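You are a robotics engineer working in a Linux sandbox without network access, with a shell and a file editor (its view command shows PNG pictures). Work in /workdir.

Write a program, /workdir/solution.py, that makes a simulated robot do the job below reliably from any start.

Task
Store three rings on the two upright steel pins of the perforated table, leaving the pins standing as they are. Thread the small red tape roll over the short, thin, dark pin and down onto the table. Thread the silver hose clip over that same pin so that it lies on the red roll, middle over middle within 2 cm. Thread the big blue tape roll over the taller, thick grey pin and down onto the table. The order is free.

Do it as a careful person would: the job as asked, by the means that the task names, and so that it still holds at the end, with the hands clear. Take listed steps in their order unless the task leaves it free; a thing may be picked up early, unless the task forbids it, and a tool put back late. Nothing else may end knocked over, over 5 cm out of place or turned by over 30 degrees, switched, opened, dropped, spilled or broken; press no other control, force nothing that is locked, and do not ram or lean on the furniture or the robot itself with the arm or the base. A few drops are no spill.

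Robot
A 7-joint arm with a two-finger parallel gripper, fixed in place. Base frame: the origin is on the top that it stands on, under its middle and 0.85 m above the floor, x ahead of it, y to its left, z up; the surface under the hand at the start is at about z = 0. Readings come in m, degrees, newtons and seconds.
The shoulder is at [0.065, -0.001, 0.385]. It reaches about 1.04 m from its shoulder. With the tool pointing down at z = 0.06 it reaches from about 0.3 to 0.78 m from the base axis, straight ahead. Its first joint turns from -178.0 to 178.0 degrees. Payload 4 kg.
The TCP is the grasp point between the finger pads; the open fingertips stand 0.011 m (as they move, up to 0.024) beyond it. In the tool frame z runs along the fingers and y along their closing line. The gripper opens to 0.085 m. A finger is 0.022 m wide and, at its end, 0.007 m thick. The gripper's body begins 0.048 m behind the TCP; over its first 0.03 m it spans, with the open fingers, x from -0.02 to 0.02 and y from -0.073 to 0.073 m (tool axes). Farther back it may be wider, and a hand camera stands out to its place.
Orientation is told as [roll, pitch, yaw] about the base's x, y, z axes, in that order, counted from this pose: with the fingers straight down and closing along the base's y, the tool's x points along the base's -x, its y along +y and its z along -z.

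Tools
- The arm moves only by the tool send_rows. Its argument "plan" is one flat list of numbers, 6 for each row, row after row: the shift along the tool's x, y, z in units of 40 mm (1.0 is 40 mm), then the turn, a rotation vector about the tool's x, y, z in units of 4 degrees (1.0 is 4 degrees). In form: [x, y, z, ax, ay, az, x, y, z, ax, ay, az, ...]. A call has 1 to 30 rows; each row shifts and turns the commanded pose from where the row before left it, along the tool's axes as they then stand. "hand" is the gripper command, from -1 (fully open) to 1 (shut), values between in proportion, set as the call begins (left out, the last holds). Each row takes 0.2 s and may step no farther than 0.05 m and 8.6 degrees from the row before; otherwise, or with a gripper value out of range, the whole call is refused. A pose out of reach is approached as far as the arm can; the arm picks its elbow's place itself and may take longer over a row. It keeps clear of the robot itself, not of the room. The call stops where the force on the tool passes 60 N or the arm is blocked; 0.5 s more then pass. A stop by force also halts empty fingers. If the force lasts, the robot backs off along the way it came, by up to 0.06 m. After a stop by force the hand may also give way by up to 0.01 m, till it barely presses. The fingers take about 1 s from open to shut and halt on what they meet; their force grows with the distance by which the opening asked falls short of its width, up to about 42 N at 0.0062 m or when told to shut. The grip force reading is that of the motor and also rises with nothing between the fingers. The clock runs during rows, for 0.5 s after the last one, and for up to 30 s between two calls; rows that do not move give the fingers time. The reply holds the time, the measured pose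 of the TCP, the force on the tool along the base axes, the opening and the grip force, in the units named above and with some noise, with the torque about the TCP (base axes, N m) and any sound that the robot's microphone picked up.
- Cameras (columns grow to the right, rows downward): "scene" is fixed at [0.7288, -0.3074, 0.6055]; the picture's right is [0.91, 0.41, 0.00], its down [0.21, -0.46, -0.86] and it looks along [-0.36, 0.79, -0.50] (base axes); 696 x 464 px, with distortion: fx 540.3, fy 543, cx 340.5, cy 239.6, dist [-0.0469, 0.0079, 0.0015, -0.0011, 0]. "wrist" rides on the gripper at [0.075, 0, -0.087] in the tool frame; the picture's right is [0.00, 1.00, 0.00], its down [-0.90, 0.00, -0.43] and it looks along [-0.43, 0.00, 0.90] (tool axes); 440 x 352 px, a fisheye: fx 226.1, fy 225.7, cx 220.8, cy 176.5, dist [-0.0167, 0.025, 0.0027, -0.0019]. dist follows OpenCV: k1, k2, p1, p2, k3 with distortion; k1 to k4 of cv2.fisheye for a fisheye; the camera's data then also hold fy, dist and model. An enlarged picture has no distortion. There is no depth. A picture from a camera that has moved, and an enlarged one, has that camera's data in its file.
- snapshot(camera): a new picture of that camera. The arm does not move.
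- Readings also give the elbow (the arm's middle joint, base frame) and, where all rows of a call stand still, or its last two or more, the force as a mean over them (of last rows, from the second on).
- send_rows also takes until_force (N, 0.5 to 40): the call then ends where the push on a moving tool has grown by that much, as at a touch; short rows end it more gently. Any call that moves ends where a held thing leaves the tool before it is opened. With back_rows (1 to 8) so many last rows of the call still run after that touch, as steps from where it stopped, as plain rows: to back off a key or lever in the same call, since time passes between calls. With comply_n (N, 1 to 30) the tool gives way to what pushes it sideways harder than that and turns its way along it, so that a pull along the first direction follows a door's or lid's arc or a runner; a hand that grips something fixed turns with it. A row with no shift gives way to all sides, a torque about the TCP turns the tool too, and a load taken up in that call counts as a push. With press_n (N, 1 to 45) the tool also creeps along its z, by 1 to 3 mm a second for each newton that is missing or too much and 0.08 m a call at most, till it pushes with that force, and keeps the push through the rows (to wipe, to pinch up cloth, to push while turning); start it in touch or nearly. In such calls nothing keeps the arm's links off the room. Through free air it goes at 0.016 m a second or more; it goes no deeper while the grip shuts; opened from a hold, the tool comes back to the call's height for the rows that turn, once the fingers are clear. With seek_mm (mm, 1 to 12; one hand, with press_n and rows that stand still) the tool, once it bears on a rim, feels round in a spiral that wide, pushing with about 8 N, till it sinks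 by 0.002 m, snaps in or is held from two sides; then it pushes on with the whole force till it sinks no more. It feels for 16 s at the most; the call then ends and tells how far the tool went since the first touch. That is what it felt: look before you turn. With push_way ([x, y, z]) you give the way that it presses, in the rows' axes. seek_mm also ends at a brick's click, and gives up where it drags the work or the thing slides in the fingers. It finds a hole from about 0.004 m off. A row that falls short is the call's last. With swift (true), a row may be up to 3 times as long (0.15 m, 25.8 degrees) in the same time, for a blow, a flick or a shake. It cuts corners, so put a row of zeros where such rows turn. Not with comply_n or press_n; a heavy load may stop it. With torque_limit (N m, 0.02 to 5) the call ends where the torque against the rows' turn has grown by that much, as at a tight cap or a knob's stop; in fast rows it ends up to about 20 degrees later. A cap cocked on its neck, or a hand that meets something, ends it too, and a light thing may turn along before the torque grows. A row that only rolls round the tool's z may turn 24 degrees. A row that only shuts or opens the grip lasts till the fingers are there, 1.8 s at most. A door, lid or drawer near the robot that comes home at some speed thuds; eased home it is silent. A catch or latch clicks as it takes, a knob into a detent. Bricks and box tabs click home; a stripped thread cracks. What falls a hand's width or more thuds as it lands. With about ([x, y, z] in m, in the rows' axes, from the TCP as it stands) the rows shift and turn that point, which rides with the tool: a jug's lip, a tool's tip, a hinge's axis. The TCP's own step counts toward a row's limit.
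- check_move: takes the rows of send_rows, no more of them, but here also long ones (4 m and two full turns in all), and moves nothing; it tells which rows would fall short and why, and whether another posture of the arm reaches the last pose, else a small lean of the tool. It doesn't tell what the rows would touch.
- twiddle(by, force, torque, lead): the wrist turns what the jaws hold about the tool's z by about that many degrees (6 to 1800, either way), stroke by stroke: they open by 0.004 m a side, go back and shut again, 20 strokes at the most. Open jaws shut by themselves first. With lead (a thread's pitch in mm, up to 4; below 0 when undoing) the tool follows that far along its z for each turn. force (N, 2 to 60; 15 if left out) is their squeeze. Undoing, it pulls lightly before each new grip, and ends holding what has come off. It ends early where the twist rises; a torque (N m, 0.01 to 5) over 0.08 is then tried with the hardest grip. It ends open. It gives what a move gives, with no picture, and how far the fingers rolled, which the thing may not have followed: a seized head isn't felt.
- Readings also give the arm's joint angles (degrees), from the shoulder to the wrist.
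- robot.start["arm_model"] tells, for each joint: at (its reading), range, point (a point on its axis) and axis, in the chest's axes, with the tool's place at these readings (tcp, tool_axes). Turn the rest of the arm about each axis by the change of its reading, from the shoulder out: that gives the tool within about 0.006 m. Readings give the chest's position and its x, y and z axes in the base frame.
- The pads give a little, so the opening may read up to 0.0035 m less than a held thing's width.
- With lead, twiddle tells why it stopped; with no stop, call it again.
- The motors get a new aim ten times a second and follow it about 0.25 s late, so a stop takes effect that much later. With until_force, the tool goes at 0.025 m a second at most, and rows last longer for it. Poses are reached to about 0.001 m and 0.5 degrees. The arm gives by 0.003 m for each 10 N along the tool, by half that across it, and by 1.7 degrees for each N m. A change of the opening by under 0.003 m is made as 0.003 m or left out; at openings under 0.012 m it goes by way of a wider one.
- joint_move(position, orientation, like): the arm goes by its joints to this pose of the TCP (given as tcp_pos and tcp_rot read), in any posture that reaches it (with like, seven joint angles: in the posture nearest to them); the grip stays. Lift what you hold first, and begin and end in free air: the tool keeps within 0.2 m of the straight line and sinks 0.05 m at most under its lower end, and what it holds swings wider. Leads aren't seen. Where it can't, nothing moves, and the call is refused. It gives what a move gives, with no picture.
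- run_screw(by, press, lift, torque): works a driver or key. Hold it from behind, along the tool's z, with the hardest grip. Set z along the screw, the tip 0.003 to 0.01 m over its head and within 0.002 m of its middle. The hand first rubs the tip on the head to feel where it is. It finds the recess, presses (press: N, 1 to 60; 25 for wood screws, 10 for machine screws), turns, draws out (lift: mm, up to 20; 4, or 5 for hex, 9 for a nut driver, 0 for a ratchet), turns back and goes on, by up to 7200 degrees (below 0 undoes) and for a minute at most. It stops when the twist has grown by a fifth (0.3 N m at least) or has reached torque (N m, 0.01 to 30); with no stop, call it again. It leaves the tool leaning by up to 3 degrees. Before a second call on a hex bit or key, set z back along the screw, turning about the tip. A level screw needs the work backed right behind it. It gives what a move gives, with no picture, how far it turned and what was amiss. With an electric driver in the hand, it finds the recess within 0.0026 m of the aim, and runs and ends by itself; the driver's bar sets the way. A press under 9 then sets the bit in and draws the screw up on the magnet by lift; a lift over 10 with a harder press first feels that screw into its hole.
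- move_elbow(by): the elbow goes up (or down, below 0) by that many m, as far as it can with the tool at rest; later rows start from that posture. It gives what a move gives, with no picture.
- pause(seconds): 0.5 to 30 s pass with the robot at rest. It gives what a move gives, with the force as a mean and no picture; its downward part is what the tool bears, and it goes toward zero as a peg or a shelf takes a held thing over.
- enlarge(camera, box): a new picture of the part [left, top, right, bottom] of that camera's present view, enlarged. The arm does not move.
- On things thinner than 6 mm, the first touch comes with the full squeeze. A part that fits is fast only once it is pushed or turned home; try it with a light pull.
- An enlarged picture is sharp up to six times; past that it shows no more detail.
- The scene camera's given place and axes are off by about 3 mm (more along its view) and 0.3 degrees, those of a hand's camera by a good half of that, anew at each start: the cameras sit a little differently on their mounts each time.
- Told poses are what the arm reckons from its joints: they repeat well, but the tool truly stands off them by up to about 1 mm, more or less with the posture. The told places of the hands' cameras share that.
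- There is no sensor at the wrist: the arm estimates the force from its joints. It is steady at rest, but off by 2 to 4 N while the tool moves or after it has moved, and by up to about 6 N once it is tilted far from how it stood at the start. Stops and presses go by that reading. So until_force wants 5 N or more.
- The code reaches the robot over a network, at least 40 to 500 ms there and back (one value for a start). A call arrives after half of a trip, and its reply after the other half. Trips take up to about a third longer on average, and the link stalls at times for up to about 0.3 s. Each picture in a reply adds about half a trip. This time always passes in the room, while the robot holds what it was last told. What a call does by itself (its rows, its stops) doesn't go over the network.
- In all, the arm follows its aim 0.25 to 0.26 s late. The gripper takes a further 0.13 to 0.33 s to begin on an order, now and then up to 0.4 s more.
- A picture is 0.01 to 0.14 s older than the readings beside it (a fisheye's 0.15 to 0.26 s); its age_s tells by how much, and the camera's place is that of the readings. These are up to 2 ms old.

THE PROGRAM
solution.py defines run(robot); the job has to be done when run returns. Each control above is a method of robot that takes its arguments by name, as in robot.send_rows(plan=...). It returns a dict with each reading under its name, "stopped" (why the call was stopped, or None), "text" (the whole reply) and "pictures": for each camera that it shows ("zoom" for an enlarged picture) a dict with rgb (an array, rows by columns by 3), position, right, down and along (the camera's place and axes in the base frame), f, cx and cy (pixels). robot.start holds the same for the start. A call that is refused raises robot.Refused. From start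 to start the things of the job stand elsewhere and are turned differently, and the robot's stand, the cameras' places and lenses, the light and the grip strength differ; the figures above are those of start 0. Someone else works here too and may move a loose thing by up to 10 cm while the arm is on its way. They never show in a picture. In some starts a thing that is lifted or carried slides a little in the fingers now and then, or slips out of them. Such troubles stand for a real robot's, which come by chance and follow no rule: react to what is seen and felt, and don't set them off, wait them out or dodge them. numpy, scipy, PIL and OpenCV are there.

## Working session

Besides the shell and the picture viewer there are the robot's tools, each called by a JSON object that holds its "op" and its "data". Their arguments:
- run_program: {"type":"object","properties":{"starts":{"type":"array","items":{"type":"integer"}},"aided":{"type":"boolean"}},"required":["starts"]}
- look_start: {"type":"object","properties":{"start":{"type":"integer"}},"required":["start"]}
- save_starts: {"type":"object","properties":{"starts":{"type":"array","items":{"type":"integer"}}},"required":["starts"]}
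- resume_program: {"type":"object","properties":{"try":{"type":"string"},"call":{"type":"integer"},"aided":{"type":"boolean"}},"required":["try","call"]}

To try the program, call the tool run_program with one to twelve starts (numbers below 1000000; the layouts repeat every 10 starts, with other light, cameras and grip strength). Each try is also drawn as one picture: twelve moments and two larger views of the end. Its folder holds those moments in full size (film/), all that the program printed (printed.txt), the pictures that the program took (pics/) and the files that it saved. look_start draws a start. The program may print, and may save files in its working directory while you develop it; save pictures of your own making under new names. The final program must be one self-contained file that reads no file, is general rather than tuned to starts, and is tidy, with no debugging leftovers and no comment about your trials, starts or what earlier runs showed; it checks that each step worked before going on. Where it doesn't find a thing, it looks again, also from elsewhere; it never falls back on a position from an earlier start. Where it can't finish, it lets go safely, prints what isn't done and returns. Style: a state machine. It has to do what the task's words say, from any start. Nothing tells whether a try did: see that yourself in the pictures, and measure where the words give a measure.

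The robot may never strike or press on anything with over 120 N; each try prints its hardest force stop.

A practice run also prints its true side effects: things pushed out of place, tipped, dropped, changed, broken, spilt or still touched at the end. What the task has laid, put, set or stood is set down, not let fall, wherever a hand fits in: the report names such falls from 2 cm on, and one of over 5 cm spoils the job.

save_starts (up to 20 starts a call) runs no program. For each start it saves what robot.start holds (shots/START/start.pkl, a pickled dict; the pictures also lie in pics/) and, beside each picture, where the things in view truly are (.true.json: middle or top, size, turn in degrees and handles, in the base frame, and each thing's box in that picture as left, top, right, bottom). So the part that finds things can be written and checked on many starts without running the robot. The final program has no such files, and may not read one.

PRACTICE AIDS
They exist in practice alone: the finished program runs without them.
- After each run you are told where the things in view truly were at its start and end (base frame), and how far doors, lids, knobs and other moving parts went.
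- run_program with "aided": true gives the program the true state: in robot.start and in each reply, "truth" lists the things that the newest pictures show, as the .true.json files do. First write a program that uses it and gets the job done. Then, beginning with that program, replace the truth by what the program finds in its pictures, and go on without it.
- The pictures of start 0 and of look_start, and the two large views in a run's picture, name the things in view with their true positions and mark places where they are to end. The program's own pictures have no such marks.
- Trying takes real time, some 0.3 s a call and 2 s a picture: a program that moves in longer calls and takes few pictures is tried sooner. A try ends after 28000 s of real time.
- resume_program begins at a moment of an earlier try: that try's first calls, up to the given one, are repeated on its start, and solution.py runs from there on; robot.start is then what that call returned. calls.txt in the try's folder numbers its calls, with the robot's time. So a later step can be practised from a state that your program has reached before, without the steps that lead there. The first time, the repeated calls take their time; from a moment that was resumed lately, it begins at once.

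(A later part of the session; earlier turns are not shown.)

```bash
cd /workdir && cat src/e_arm.py; sed -n 1,300p src/f_job.py
```

```text
# -------------------------------------------------------------------------------- the arm

TOOL_AT_ZERO = np.diag([-1.0, 1.0, -1.0])   # the tool's axes at zero roll, pitch and yaw


class Stuck(Exception):
    """The arm did not get where it was sent, or lost what it held."""


class Arm:
    """Straight moves, the gripper and the wrist camera."""
    ROW_TIME = 0.2
    MAX_ROWS = 30

    def __init__(self, robot):
        self.robot = robot
        self.reading = robot.start
        self.mount_error = np.zeros(3)
        self._first_pose = self.pose
        self._first_picture = robot.start["pictures"]["wrist"]
        view = View(self._first_picture, self.pose.axes)
        self.camera_place = self.pose.to_tool(view.position)
        self.camera_axes = self.pose.axes.T @ view.axes

    @property
    def pose(self):
        axes = turn("xyz", self.reading["tcp_rot"]) @ TOOL_AT_ZERO
        return Pose(np.array(self.reading["tcp_pos"]), axes)

    @property
    def gap(self):
        return self.reading["finger_gap"]

    @property
    def is_twisted(self):
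        """Whether the upper arm or the forearm has rolled far from the plain posture."""
        joints = self.reading["joint angles"]
        return abs(joints[2]) > 65 or abs(joints[4]) > 85

    def _follow(self, poses, **options):
        """Send the poses as rows; tells whether the last one was reached without a stop."""
        for first in range(0, len(poses), self.MAX_ROWS):
            part = poses[first:first + self.MAX_ROWS]
            plan = []
            for a, b in zip([self.pose, *part], part):
                plan += [*a.to_tool(b.position) / 0.04,
                         *Rotation.from_matrix(a.axes.T @ b.axes).as_rotvec(degrees=True) / 4]
            self.reading = self.robot.send_rows(plan=[float(v) for v in plan], **options)
            distance, angle = self.pose.difference(part[-1])
            if self.reading["stopped"] or distance > 0.008 or angle > 2.5:
                return False
        return True

    def move(self, goal, speed=0.2):
        """Glide to a pose through free air."""
        start = self.pose
        marks = start.towards(goal, np.linspace(0, 1, 7))
        distance, angle = np.sum([a.difference(b) for a, b in zip(marks, marks[1:])], 0)
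        if distance < 0.002 and angle < 1:
            return
        s = np.linspace(0, 1, int(1.5 * max(distance / (speed * self.ROW_TIME), angle / 6)) + 3)[1:]
        if not self._follow(start.towards(goal, s * s * (3 - 2 * s)) + [goal]):
            raise Stuck(self.reading["stopped"] or "a pose is out of reach")

    def feel(self, goal, step=0.004, force=7):
        """Creep to a pose in steps; tells whether it got there without meeting `force`."""
        distance, angle = self.pose.difference(goal)
        rows = int(max(distance / step, angle / 2)) + 1
        return self._follow(self.pose.towards(goal, np.linspace(0, 1, rows + 1)[1:]), until_force=force)

    def pose_at(self, joints):
        """The tool's pose at some joint angles, by the arm's model."""
        model, pose = self.robot.start["arm_model"], self._first_pose
        points = np.add(model["point"], self.robot.start["chest position"])
        rotations = Rotation.from_rotvec((joints - model["at"])[:, None] * model["axis"], degrees=True)
        for point, rotation in zip(points[::-1], rotations.as_matrix()[::-1]):
            pose = Pose(point + rotation @ (pose.position - point), rotation @ pose.axes)
        return pose

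    def set_posture(self, goal):
        """Turn the joints to the given angles, in legs short enough to keep the tool near its way."""
        start = np.array(self.reading["joint angles"])
        for joints in np.linspace(start, goal, int(abs(goal - start).max() / 50) + 2)[1:]:
            pose = self.pose_at(joints)
            angles = Rotation.from_matrix(pose.axes @ TOOL_AT_ZERO).as_euler("xyz", degrees=True)
            self.reading = self.robot.joint_move(position=pose.position.tolist(), orientation=angles.tolist(),
                                                 like=joints.tolist())

    def raise_elbow(self, z):
        sag = z - self.reading["elbow"][2]
        if sag > 0.04:
            self.reading = self.robot.move_elbow(by=float(sag))

    def refresh(self):
        self.reading = self.robot.pause(seconds=0.5)

    def open(self, gap):
        self.reading = self.robot.send_rows(plan=[0.0] * 6, hand=float(np.clip(1 - 2 * gap / FULL_GAP, -1, 1)))

    def shut(self):
        self.open(0.0)

    def look(self):
        picture = self.robot.snapshot(camera="wrist")["pictures"]["wrist"]
        return View(picture, self.pose.axes, self.mount_error)

    def look_at(self, point, radius):
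        """An enlarged picture of a ball around a point."""
        pose = self.pose
        right, down, along = (pose.axes @ self.camera_axes).T
        whole = View({**self._first_picture, "position": pose.to_base(self.camera_place),
                      "right": right, "down": down, "along": along}, pose.axes, self.mount_error)
        pixels = whole.project(point + radius * np.array([right, -right, down, -down]))
        middle = np.clip((pixels.min(0) + pixels.max(0)) / 2, 30, whole.size - 30)
        half = np.maximum(np.ptp(pixels, axis=0) / 2, 30)
        box = [*np.maximum(middle - half, 0), *np.minimum(middle + half, whole.size)]
        picture = self.robot.enlarge(camera="wrist", box=[int(v) for v in box])["pictures"]["zoom"]
        return View(picture, pose.axes, self.mount_error)


# ---------------------------------------------------------------------- the state machine

class State(Enum):
    SURVEY = auto()      # sweep the camera over the table and map it
    FIND_PINS = auto()   # measure both pins, and with them the camera's mount
    CHOOSE = auto()      # take up the next ring that is not stored
    LOCATE = auto()      # look closely where the ring should be
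    SEARCH = auto()      # look for it further afield
    RIGHT = auto()       # pick it up to lay it flat, if it leans or stands on edge
    REACH = auto()       # bring the open fingers around it
    GRIP = auto()        # shut them and lift it
    CARRY = auto()       # bring it over its pin
    THREAD = auto()      # lower it until the pin is through
    SEAT = auto()        # lower it until it bears
    RELEASE = auto()     # let go and withdraw
    PUT_DOWN = auto()    # lay it on a free spot instead
    RECOVER = auto()     # get clear after a slip or a stopped move
    REVIEW = auto()      # inspect all that is stored
    FINISH = auto()      # leave the hand empty and clear, and report


SWEEPS = ((8, 22, 36, 50, 64), (71, 57, 43, 29, 15, 1), (-13, -27, -41), (78, 92))
MAP_LOW, MAP_HIGH = np.array([-0.1, -0.6]), np.array([1.0, 1.0])
MAX_PICKS = 20        # for each ring
MAX_SETBACKS = 3      # for each ring: times that it is not found or cannot be gripped
MAX_MISHAPS = 40      # slips and stopped moves in all
CARRY_HEIGHT = 0.035  # of a ring's foot over the table
HOVER_GAP = 0.012     # of a ring's foot over its pin
GRIP_RANGE = {RED: (0.056, 0.066), CLIP: (0.037, 0.055), BLUE: (0.013, 0.028)}


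class Job:
    def __init__(self, robot):
        self.robot = robot
        self.arm = Arm(robot)
        self.room = Room(robot.start["arm_model"], robot.start["chest position"])
        self.surveys = self.mishaps = 0
        self.wide_views, self.search_views = [], []
        self.pins_measured = False
        self.stored = set()
        self.picks = dict.fromkeys(PIN_OF, 0)
        self.setbacks = dict.fromkeys(PIN_OF, 0)
        self.ring = None         # the ring in work
        self.parking = False     # whether it is only being moved out of the way
        self.planned = None      # how it should sit in the fingers
        self.hold = None         # how it does, while it is gripped
        self.origin = None       # the pose at which it was gripped
        self.heading = 0.0       # of the tool at the pin
        self.alignments = 0      # over the pin with this grip

    def run(self):
        state = State.SURVEY
        while state is not State.FINISH:
            try:
                state = getattr(self, state.name.lower())()
            except Exception as trouble:   # whatever cuts a step short: get clear, look again
                print(f"Step {state.name} was cut short: {trouble}")
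                self.mishaps += 1
                state = State.RECOVER if self.mishaps < MAX_MISHAPS else State.FINISH
        self.finish()

    # ---- moving

    def station(self, bearing, radius=0.46, z=0.35, lean=22):
        """A pose high over the table, at a bearing from the shoulder."""
        return Pose(at_height(self.room.shoulder, z) + radius * direction(bearing), attitude(bearing, lean))

    def go_aloft(self, bearing):
        """Rise over everything and take up a plain, elbow-up posture."""
        pose = self.arm.pose
        if pose.position[2] < 0.25:
            self.travel(self.station(self.room.bearing(pose.position)))
        self.arm.move(self.arm.pose.raised_to(0.42))
        with suppress(self.robot.Refused):   # a twisted arm is less handy, but it still works
            self.arm.set_posture(np.array([bearing, 0, 0, 100, 0, 80, 0]))

    def travel(self, goal):
        """Go to a pose around or over all that is known to stand in the way, with the elbow up."""
        route = plan_route(self.room, self.arm.pose, goal, hand_spheres(self.arm.gap), self.hold)
        try:
            if route is None:
                raise Stuck("there is no clear way")
            for corner in route:
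                legs = int(self.arm.pose.difference(corner)[1] / 35) + 1
                for pose in self.arm.pose.towards(corner, np.arange(1, legs + 1) / legs):
                    self.arm.move(pose, 0.12 if self.hold else 0.2)
                    self.arm.raise_elbow(self.room.wrist_and_elbow(pose)[1][2])
        except Stuck:
            if not self.has_slipped():
                self.room.failed_poses.append(goal)
            raise
        self.check_grip()

    def feel(self, goal, step=0.004, force=7):
        """Creep to a pose with the ring in the hand; tells whether nothing was met."""
        arrived = self.arm.feel(goal, step, force)
        self.check_grip()
        return arrived

    def withdraw(self):
        """Lift the empty hand straight up, out of the things around it."""
        pose = self.arm.pose
        pins = [pin.height for pin in PINS if pin in self.room.things
                and level_distance(pose.position, self.room.things[pin].top) < 0.1]
        self.arm.feel(pose.raised_to(max(pins, default=BLUE.height) + 0.045), 0.005, 12)

    def has_slipped(self):
        if self.hold is None:
            return False
        least, most = GRIP_RANGE[self.ring]
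        return "left the tool" in (self.arm.reading["stopped"] or "") or not least < self.arm.gap < most

    def check_grip(self):
        if self.has_slipped():
            raise Stuck("the ring is not in the fingers")

    def lift(self):
        """Shut the fingers on the ring and raise it off its place."""
        self.arm.shut()
        self.hold = replace(self.planned, gap=max(self.planned.gap, self.arm.gap))
        if self.has_slipped():
            self.room.failed_poses.append(self.origin)
        self.check_grip()
        self.feel(self.arm.pose.shifted(UP * CARRY_HEIGHT), 0.005, 12)

    def let_go(self):
        """Open just enough to free the ring, note where it should lie, and withdraw."""
        ring, top = self.ring, self.hold.sighting(self.arm.pose).top
        on_pin = level_distance(top, self.room.things[PIN_OF[ring]].top) < ring.bore
        self.room.things[ring] = Sighting(at_height(top, ring.height + on_pin * SEAT_HEIGHT[ring]), UP)
        gap, self.hold = self.hold.gap + RELEASE_SLACK[ring], None
        self.arm.open(gap)
        self.withdraw()

    # ---- looking

    def viewpoint(self, target, twist, styles, distance):
        """A clear pose from which the camera sees the target a little from the side, or None.

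        `styles` lists (lean of the tool, slant of the line of sight) to choose from.
        """
        options = []
        hand = hand_spheres(FULL_GAP)
        for (lean, slant), change, farther in product(styles, (0, 25, -25, 50, -50), (0, 0.05, 0.12, 0.2)):
            heading = self.room.bearing(target) + np.clip(twist + change, -90, 90)
            camera = target - (distance + farther) * attitude(heading, slant)[:, 2]
            axes = attitude(heading, lean)
            pose = Pose(camera - axes @ self.arm.camera_place, axes)
            if self.room.robot_clearance(pose, hand) > 0.015:
                options.append((self.room.cost(pose, hand, floor=0.05) + abs(change) / 15 + 30 * farther, pose))
        return cheapest(options)

    def face(self, target, twist=0, styles=((0, -20), (20, 20), (30, 20), (40, 20), (45, 40)), distance=0.21):
        """Bring the camera to bear on a point; tells whether that is possible."""
        pose = self.viewpoint(target, twist, styles, distance)
        if pose is not None:
            if self.arm.is_twisted:
                self.go_aloft(self.room.bearing(target))
            self.travel(pose)
            if self.arm.gap < FULL_GAP - 0.004:
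                self.arm.open(FULL_GAP)
        return pose is not None

    def taken(self, shape, stacked=False):
        """Other things that would mislead the search for a colourless shape, as (top, radius)."""
        if shape is CLIP:
            others, share = (TALL_PIN,) if stacked else (TALL_PIN, SHORT_PIN, RED), 0.6
        else:
            others, share = () if shape.tint or stacked else (RED, BLUE, *PINS), 1.0
        return [(seen.top, share * other.radius) for other, seen in self.room.things.items()
                if other in others and other is not shape]

    def measure(self, shape, guess, slack=0.02):
        """Look for a shape near a guess from where the arm is; returns (view, sighting)."""
        view = self.arm.look_at(guess.top, shape.radius + slack + 0.008)
        stacked = self.pins_measured and level_distance(
            guess.top, self.room.things[PIN_OF.get(shape, shape)].top) < 0.04
        return view, recognise(shape, view, guess, slack, self.taken(shape, stacked))

    def shift_of(self, shape, limit=0.006):
        """How far a thing is from where it was noted, by another look; None if it is gone."""
        noted = self.room.things[shape]
        _, seen = self.measure(shape, noted, limit + 0.004)
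        there = seen.score > SURE - 0.1 and level_distance(seen.top, noted.top) < limit
        return at_height(seen.top - noted.top, 0) if there else None

    def pin_stands(self, pin):
        """Look at a pin again and note any change: it sits loosely, so a knock may tilt it."""
        shift = self.shift_of(pin, 0.015)
        if shift is not None and np.linalg.norm(shift) > 0.002:
            self.room.things[pin] = Sighting(self.room.things[pin].top + shift, UP)
        return shift is not None

    def revisit_pin(self, pin):
        if self.face(self.room.things[pin].top):
            self.pin_stands(pin)

    def inspect(self, ring, guess, twists=(0,)):
        """Look closely at a place, from one side after another; tells whether the ring is there."""
        for twist in twists:
            if self.face(guess.top, twist):
                _, seen = self.measure(ring, guess)
                if seen.score >= SURE:
                    self.room.things[ring] = seen
                    return True
        return False

    def inspect_upset(self, ring, guess, reach):
        """Look around a place from three sides; tells whether the ring lies askew there."""
        if ring not in SPANNED:
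            return False
        near = at_height(guess.top, ring.radius)
        views = [self.arm.look_at(near, ring.radius + reach) for twist in (0, 60, -60) if self.face(near, twist)]
        seen = len(views) > 1 and recognise_upset(ring, views, near, reach, self.taken(ring))
        if seen:
            self.room.things[ring] = seen
        return bool(seen)

    def measure_pin(self, pin):
        """Looks at a pin from three sides, as (pin, view, sighting); empty if it is not found."""
        for guess in candidates(pin, self.search_views, MAP_LOW, MAP_HIGH, self.taken(pin), 4):
            self.room.things[pin] = guess
            looks = []
            for twist, style in ((0, (20, 20)), (60, (0, -20)), (-60, (0, -20))):
                if self.face(guess.top, twist, (style,)):
                    view, seen = self.measure(pin, guess)
                    if seen.score < SURE or (looks and level_distance(seen.top, looks[0][2].top) > 0.009):
                        break
                    looks.append((pin, view, seen))
            if len(looks) >= 2:
                return looks
        self.room.things.pop(pin, None)
        return []

    def measure_hold(self, least_score=0.5):
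        """See how the ring sits in the fingers; tells whether it could be made out."""
        pose = self.arm.pose
        guess = self.hold.sighting(pose)
        seen = recognise_held(self.ring, self.arm.look_at(guess.top, self.ring.radius + 0.016), guess)
        if seen.score < least_score or np.linalg.norm(seen.top - guess.top) > 0.008:
            self.arm.refresh()
            self.check_grip()
        if seen.score < least_score:
            return False
        self.hold = replace(self.hold, top=pose.to_tool(seen.top), axis=seen.axis @ pose.axes)
        return True

    def is_near_pin(self, distance):
        """Whether the ring in work was last noted within a distance of its pin's axis."""
        things = self.room.things
        return level_distance(things[self.ring].top, things[PIN_OF[self.ring]].top) < distance

    def is_seated(self, ring):
        """Whether the ring was last seen lying level around its pin, on what should bear it."""
        seen, pin = self.room.things[ring], PIN_OF[ring]
        around_pin = level_distance(seen.top, self.room.things[pin].top) < ring.bore - pin.radius + 0.004
        down = abs(seen.top[2] - SEAT_HEIGHT[ring] - ring.height) < 0.005 and seen.tilt < 8
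        on_red = ring is not CLIP or (
            RED in self.stored and level_distance(seen.top, self.room.things[RED].top) < 0.02)
        return around_pin and down and on_red

    def scan(self, bearings):
        """Take pictures of the table from a row of stations."""
        self.search_views = []
        if self.arm.is_twisted:
            self.go_aloft(bearings[0])
        if self.arm.gap < FULL_GAP - 0.004:
            self.travel(self.station(bearings[0]))
            self.arm.open(FULL_GAP)
        for bearing in bearings:
            self.travel(self.station(bearing))
            self.wide_views.append(self.arm.look())
            middle = at_height(self.room.shoulder, 0) + 0.66 * direction(bearing)
            self.search_views.append(self.arm.look_at(middle, 0.25))

    def note_loose_rings(self):
        """Note where the latest pictures show the rings that are not stored."""
        for ring in (RED, BLUE, CLIP):
            if ring not in self.stored:
                for guess in candidates(ring, self.search_views, MAP_LOW, MAP_HIGH, self.taken(ring), 1):
                    self.room.things[ring] = guess

    # ---- the states

    def survey(self):
        if self.surveys == len(SWEEPS):
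            return State.FINISH
        bearings = SWEEPS[self.surveys]
        self.surveys += 1
        self.arm.open(FULL_GAP)
        way_back = np.linspace(max(bearings) + 6, min(bearings) - 4, 7)
        self.go_aloft(way_back[0])
        for bearing in way_back:
            self.arm.move(self.station(bearing, 0.33, 0.45, 0))
            self.wide_views.append(self.arm.look())
        earlier = self.search_views
        self.scan(bearings)
        self.search_views += earlier
```

```bash
cd /workdir && sed -n 301,540p src/f_job.py; cat src/z_dev.py src/z_stress.py dev/sub.py
```

```text
        self.room.things.clear()
        for shape in (RED, BLUE, *PINS, CLIP):
            for guess in candidates(shape, self.search_views, MAP_LOW, MAP_HIGH, self.taken(shape), 1):
                self.room.things[shape] = guess
        self.room.berths = [self.room.things[ring].top for ring in (RED, BLUE) if ring in self.room.things]
        self.room.set_clutter(height_map(self.wide_views, MAP_LOW, MAP_HIGH, Room.CELL), MAP_LOW)
        return State.FIND_PINS

    def find_pins(self):
        looks = [self.measure_pin(pin) for pin in PINS]
        if not all(looks):
            return State.SURVEY
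        offset, places, misfit = mount_error(sum(looks, []))
        if misfit > 0.003:
            return State.SURVEY
        self.arm.mount_error = offset
        self.room.things.update({pin: Sighting(top, UP) for pin, top in places.items()})
        self.pins_measured = True
        return State.CHOOSE

    def choose(self):
        rings = [ring for ring in PIN_OF if ring not in self.stored
                 and self.picks[ring] < MAX_PICKS and self.setbacks[ring] < MAX_SETBACKS
                 and (ring is not CLIP or RED in self.stored)]
        if not rings:
            return State.REVIEW
        self.ring, self.parking = min(rings, key=self.setbacks.get), False
        return State.LOCATE

    def locate(self):
        guess = self.room.things.get(self.ring)
        if guess is None or not self.inspect(self.ring, guess):
            return State.SEARCH
        return self.after_sighting()

    def after_sighting(self):
        seen, pin = self.room.things[self.ring], PIN_OF[self.ring]
        if self.is_near_pin(self.ring.bore):
            self.pin_stands(pin)
        if self.is_seated(self.ring):
            self.stored.add(self.ring)
            return State.CHOOSE
        if seen.tilt > LEANING and self.inspect_upset(self.ring, seen, 0.03):
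            return State.RIGHT
        if seen.top[2] < self.ring.height + 0.002 and all(
                level_distance(seen.top, berth) > 0.04 for berth in self.room.berths):
            self.room.berths.append(seen.top)
        return State.REACH

    def search(self):
        ring = self.ring
        last = self.room.things.get(ring)
        if last is not None and self.face(at_height(last.top, 0), 0, ((20, 0), (30, 15), (45, 35)), 0.36):
            view = self.arm.look_at(at_height(last.top, 0), 0.17)
            guesses = candidates(ring, [view], last.top - 0.25, last.top + 0.25, self.taken(ring), 2)
            if any(self.inspect(ring, guess) for guess in guesses) or self.inspect(ring, last, (50, -50)):
                return self.after_sighting()
        seat = at_height(self.room.things[PIN_OF[ring]].top, SEAT_HEIGHT[ring] + ring.height)
        if self.picks[ring] and self.inspect(ring, Sighting(seat, UP)):
            return self.after_sighting()
        if self.picks[ring] and self.inspect_upset(ring, last, 0.085):
            return State.RIGHT
        for bearings in SWEEPS:
            self.scan(bearings)
            guesses = candidates(ring, self.search_views, MAP_LOW, MAP_HIGH, self.taken(ring), 3)
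            if any(self.inspect(ring, guess, (0, 40)) for guess in guesses):
                return self.after_sighting()
            if self.picks[ring] and ring.tint and any(self.inspect_upset(ring, guess, 0.03) for guess in guesses):
                return State.RIGHT
        self.setbacks[ring] += 1
        return State.CHOOSE

    def right(self):
        ring, arm = self.ring, self.arm
        plan = plan_righting(self.room, ring)
        if plan is None or self.picks[ring] == MAX_PICKS:
            return State.REACH
        self.picks[ring] += 1
        self.planned, self.origin = plan
        self.parking = True
        arm.open(APPROACH_GAP[ring])
        self.travel(self.origin.shifted(UP * 0.045))
        if not arm.feel(self.origin, 0.003, 7):
            self.room.failed_poses.append(self.origin)
            self.withdraw()
            return State.CHOOSE
        self.lift()
        return State.PUT_DOWN

    def reach(self):
        ring, arm, room = self.ring, self.arm, self.room
        plan = None if self.parking else plan_grip(room, ring, threaded=True)
        if plan is None and not self.parking:
            self.parking = True
            pin_top = room.things[PIN_OF[ring]].top
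            for other in PIN_OF:
                if (other is not ring and other not in self.stored and other in room.things
                        and level_distance(room.things[other].top, pin_top) < ring.radius + other.radius + 0.04):
                    self.ring = other
                    return State.LOCATE
        plan = plan or plan_grip(room, ring, threaded=False)
        if plan is None or self.picks[ring] == MAX_PICKS:
            self.setbacks[ring] += 1
            return State.CHOOSE
        self.picks[ring] += 1
        self.planned, pose = plan
        arm.open(APPROACH_GAP[ring])
        self.travel(pose.shifted(UP * 0.045))
        shift = self.shift_of(ring)
        if shift is None:
            return State.LOCATE
        self.origin = pose.shifted(shift)
        arm.move(self.origin.shifted(UP * 0.03), 0.1)
        arm.feel(self.origin, 0.005, 8)
        if self.shift_of(ring) is not None:
            if arm.pose.position[2] < self.origin.position[2] + 0.003:
                return State.GRIP
            room.failed_poses.append(self.origin)
        self.withdraw()
        return State.LOCATE

    def grip(self):
        self.alignments = 0
        self.lift()
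        if not self.measure_hold():
            self.room.failed_poses.append(self.origin)
            self.feel(self.origin, 0.004, 6)
            return State.RELEASE
        return State.PUT_DOWN if self.parking else State.CARRY

    def over_pin(self, foot):
        return self.hold.pose_on_pin(self.room.things[PIN_OF[self.ring]].top, foot, self.heading)

    def carry(self):
        self.heading = plan_threading(self.room, self.hold, self.arm.pose)
        self.alignments += 1
        if self.heading is None or self.alignments > 5:
            return State.PUT_DOWN
        hover = PIN_OF[self.ring].height + HOVER_GAP
        self.travel(self.over_pin(hover))
        if not self.measure_hold():
            return State.PUT_DOWN
        distance, angle = self.arm.pose.difference(self.over_pin(hover))
        return State.THREAD if distance < 0.005 and angle < 6 else State.CARRY

    def thread(self):
        pin = PIN_OF[self.ring]
        self.feel(self.over_pin(pin.height + 0.006))
        if self.feel(self.over_pin(pin.height - 0.010), 0.003):
            return State.SEAT
        self.feel(self.over_pin(pin.height + HOVER_GAP), 0.004, 12)
        self.measure_hold()
        return State.CARRY

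    def seat(self):
        ring, rest = self.ring, SEAT_HEIGHT[self.ring]
        if self.feel(self.over_pin(rest + 0.005)):
            self.feel(self.over_pin(rest - 0.012), 0.0015, 6)
        if self.foot_height() > rest + 0.004:
            self.measure_hold(0.3)   # the pin hides part of the ring
        if self.foot_height() < rest + 0.010:
            return State.RELEASE
        self.room.failed_poses.append(self.over_pin(rest))
        self.arm.refresh()
        self.check_grip()
        hover = self.over_pin(PIN_OF[ring].height + HOVER_GAP)
        self.feel(self.arm.pose.raised_to(hover.position[2]), 0.004, 10)
        self.alignments += 1
        return State.CARRY

    def foot_height(self):
        return self.hold.sighting(self.arm.pose).top[2] - self.ring.height

    def release(self):
        self.let_go()
        return State.LOCATE

    def set_down(self, pose):
        self.travel(pose.shifted(UP * CARRY_HEIGHT))
        self.feel(pose.shifted(-UP * 0.015), 0.003, 6)
        self.let_go()

    def put_down(self):
        self.set_down(plan_put_down(self.room, self.hold, self.arm.pose.position) or self.origin)
        if not self.parking:
            self.revisit_pin(PIN_OF[self.ring])
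            self.scan(SWEEPS[0])
            self.note_loose_rings()
        return State.CHOOSE

    def recover(self):
        if self.has_slipped():
            self.let_go()
            if self.is_near_pin(self.ring.radius + 0.03):
                self.revisit_pin(PIN_OF[self.ring])
            return State.LOCATE
        if self.hold:
            self.arm.refresh()
            self.check_grip()
            self.feel(self.arm.pose.shifted(UP * 0.015), 0.004, 12)
            return State.PUT_DOWN if self.parking else State.CARRY
        self.withdraw()
        self.go_aloft(self.room.bearing(self.arm.pose.position))
        return State.CHOOSE if self.pins_measured else State.SURVEY

    def review(self):
        for ring in [ring for ring in PIN_OF if ring in self.stored]:
            if not (self.inspect(ring, self.room.things[ring], (0, 50, -50))
                    and self.pin_stands(PIN_OF[ring]) and self.is_seated(ring)):
                self.stored.discard(ring)
                self.setbacks[ring] += 1
                return State.CHOOSE
        return State.FINISH

    def finish(self):
        with suppress(Stuck, self.robot.Refused):
            if self.hold and not self.has_slipped():
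                self.set_down(self.origin)
        with suppress(Stuck, self.robot.Refused):
            if self.hold:
                self.arm.feel(self.arm.pose.shifted(-UP * self.arm.pose.position[2]), 0.003, 6)
                self.let_go()
            self.arm.feel(self.arm.pose.raised_to(0.16), 0.005, 15)
        missing = [ring for ring in PIN_OF if ring not in self.stored]
        for ring in missing:
            print(f"Not done: the {ring.name} is not stored on the {PIN_OF[ring].name}.")
        if not missing:
            print("All three rings are stored on their pins.")


def run(robot):
    Job(robot).run()


# ======== development logging (not part of the final program)
import pickle as _pk, time as _tm, traceback as _tb
_L = []; _D = []; _T = {}
def _f(v):
    if isinstance(v, Sighting): return f"[{_f(v.top)} tilt{v.tilt:.0f} s{v.score:.2f}" + (f" h{azimuth_of(v.housing):.0f}]" if v.housing is not None else "]")
    if isinstance(v, Pose): return f"<{_f(v.position)} h{v.heading:.0f} l{np.degrees(np.arccos(min(1,-v.axes[2,2]))):.0f}>"
    if isinstance(v, Hold): return f"Hold({_f(v.top)} ax{np.round(v.axis,2).tolist()} gap{v.gap*1000:.1f})"
    if isinstance(v, Shape): return v.name
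    if isinstance(v, View): return "view"
    if isinstance(v, np.ndarray): return "(" + ",".join(f"{x*1000:.1f}" for x in v.ravel()[:6]) + ")"
    if isinstance(v, (tuple, list)): return "(" + " ".join(_f(x) for x in v[:6]) + ")"
    if isinstance(v, dict): return "{" + " ".join(_f(k) + ":" + _f(x) for k, x in v.items()) + "}"
    if isinstance(v, (float, np.floating)): return f"{v:.4g}"
    return str(v)[:40]
def _log(s):
    _L.append(s); open("log.txt", "a").write(s + "\n")
_NAMES = {RED: "insulating tape", BLUE: "masking tape", CLIP: "hose clip", SHORT_PIN: "short stop pin", TALL_PIN: "long stop pin"}
def _truth(shape):
    t = _T.get(_NAMES[shape])
    if not t: return ""
    c = np.array(t["centre"], float); c[2] += t["size"][2] / 2
    if shape is CLIP: c -= 0.0037 * direction(t["yaw"] - 90.0)
    return f" TRUE {_f(c)} tilt{t['tilt']} yaw{t['yaw']}"
class _Spy:
    def __init__(s, r): s._r = r; s.start = r.start; s.Refused = r.Refused; s.n = 0
    def __getattr__(s, name):
        def call(**kw):
            r = getattr(s._r, name)(**kw); s.n += 1
            _T.update({t["name"]: t for t in r.get("truth", [])})
            if "tcp_pos" in r:
                o = {k: (round(v, 2) if isinstance(v, float) else v) for k, v in kw.items() if k in ("hand", "until_force")}
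                _log(f"    #{s.n} t{r['t']} {name[:4]} n{len(kw.get('plan', []))//6} {o or ''} {_f(np.array(r['tcp_pos']))} {r['tcp_rot']} F{r['contact_force']} gap{r['finger_gap']*1000:.1f}/{r['gripper_force']} q{[round(q) for q in r['joint angles']]} e{r['elbow'][2]:.2f} {(r['stopped'] or '')[:48]} {r.get('sound', '')}")
            else: _log(f"    #{s.n} {name} {kw.get('box', '')}")
            return r
        return call
def _wrap(name, keep=False):
    fn = globals()[name]
    def w(*a, **k):
        t = _tm.process_time(); r = fn(*a, **k)
        sh = a[0] if isinstance(a[0], Shape) else None
        _log(f"  {name} {sh.name if sh else ''} -> {_f(r)}{_truth(sh) if sh and name == 'fit' else ''} {_tm.process_time()-t:.1f}s")
        if keep: _D.append((name, [{k: v for k, v in vars(x[0]).items() if k[0] != "_"} if isinstance(x, list) and x and isinstance(x[0], View) else dict(vars(x)) if isinstance(x, Sighting) else x.name if isinstance(x, Shape) else None if callable(x) else x for x in a], dict(vars(r)), dict(_T), _L[-1], _S[0]))
        return r
    globals()[name] = w
_S = [""]
_wrap("fit", True)
for _n in ("candidates", "mount_error", "plan_grip", "plan_put_down", "plan_righting", "recognise_upset"): _wrap(_n)
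def _state(name):
    fn = getattr(Job, name)
    def w(s):
        _S[0] = name
        _log(f"== {name.upper()} {s.ring.name if s.ring else ''} t{s.arm.reading['t']} {_f(s.hold) if s.hold else ''}")
        try: return fn(s)
        except Exception as e:
            _log(f"!! {type(e).__name__} {e}"[:200]); raise
    setattr(Job, name, w)
for _s in State:
    if hasattr(Job, _s.name.lower()): _state(_s.name.lower())
_pr = plan_route
def plan_route(*a):
    t = _tm.process_time(); r = _pr(*a)
    if r is None or len(r) > 3 or _tm.process_time() - t > 0.5: _log(f"  route {_f(r)} {_tm.process_time()-t:.1f}s")
    return r
def run(robot):
    job = Job(_Spy(robot))
    try: job.run()
    finally:
        _pk.dump(dict(fits=_D, wide=[vars(v) for v in job.wide_views[:12]], search=[vars(v) for v in job.search_views], truth=_T), open("dev.pkl", "wb"))

# ---- practice-only fault injection: drop the small rings near their pin
_rng = np.random.default_rng(); _drops = {}
_move = Arm.move; _J = []
_init = Job.__init__
def _i(s, r): _init(s, r); _J.append(s)
Job.__init__ = _i
_N = {RED: 2, CLIP: 5, BLUE: 0}
def _m(s, goal, speed=0.2):
    job = _J[0]
    if job.hold and _S[0] == "carry" and _drops.get(job.ring, 0) < _N[job.ring]:
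        pin = job.room.things[PIN_OF[job.ring]].top
        if level_distance(job.hold.sighting(goal).top, pin) < 0.02:
            d = s.pose.difference(goal)[0]
            want = _rng.uniform(job.ring.bore - 0.010, job.ring.radius + PIN_OF[job.ring].radius + 0.005)
            if d > want + 0.002:
                _drops[job.ring] = _drops.get(job.ring, 0) + 1
                mid = s.pose.towards(goal, [1 - want / d])[0]
                _move(s, mid, speed); _log(f"!! INJECT {want*1000:.0f}")
                s.open(job.hold.gap + 0.012); s.shut()
                raise Stuck("injected, not in the fingers")
    return _move(s, goal, speed)
Arm.move = _m
def sub(p,*pairs):
    s=open(p).read()
    for a,b in pairs:
        assert s.count(a)==1,(p,a,s.count(a))
        s=s.replace(a,b)
    open(p,'w').write(s)
def part(p,a,b):
    s=open(p).read(); i=s.index(a); return s[i:s.index(b,i)]
```

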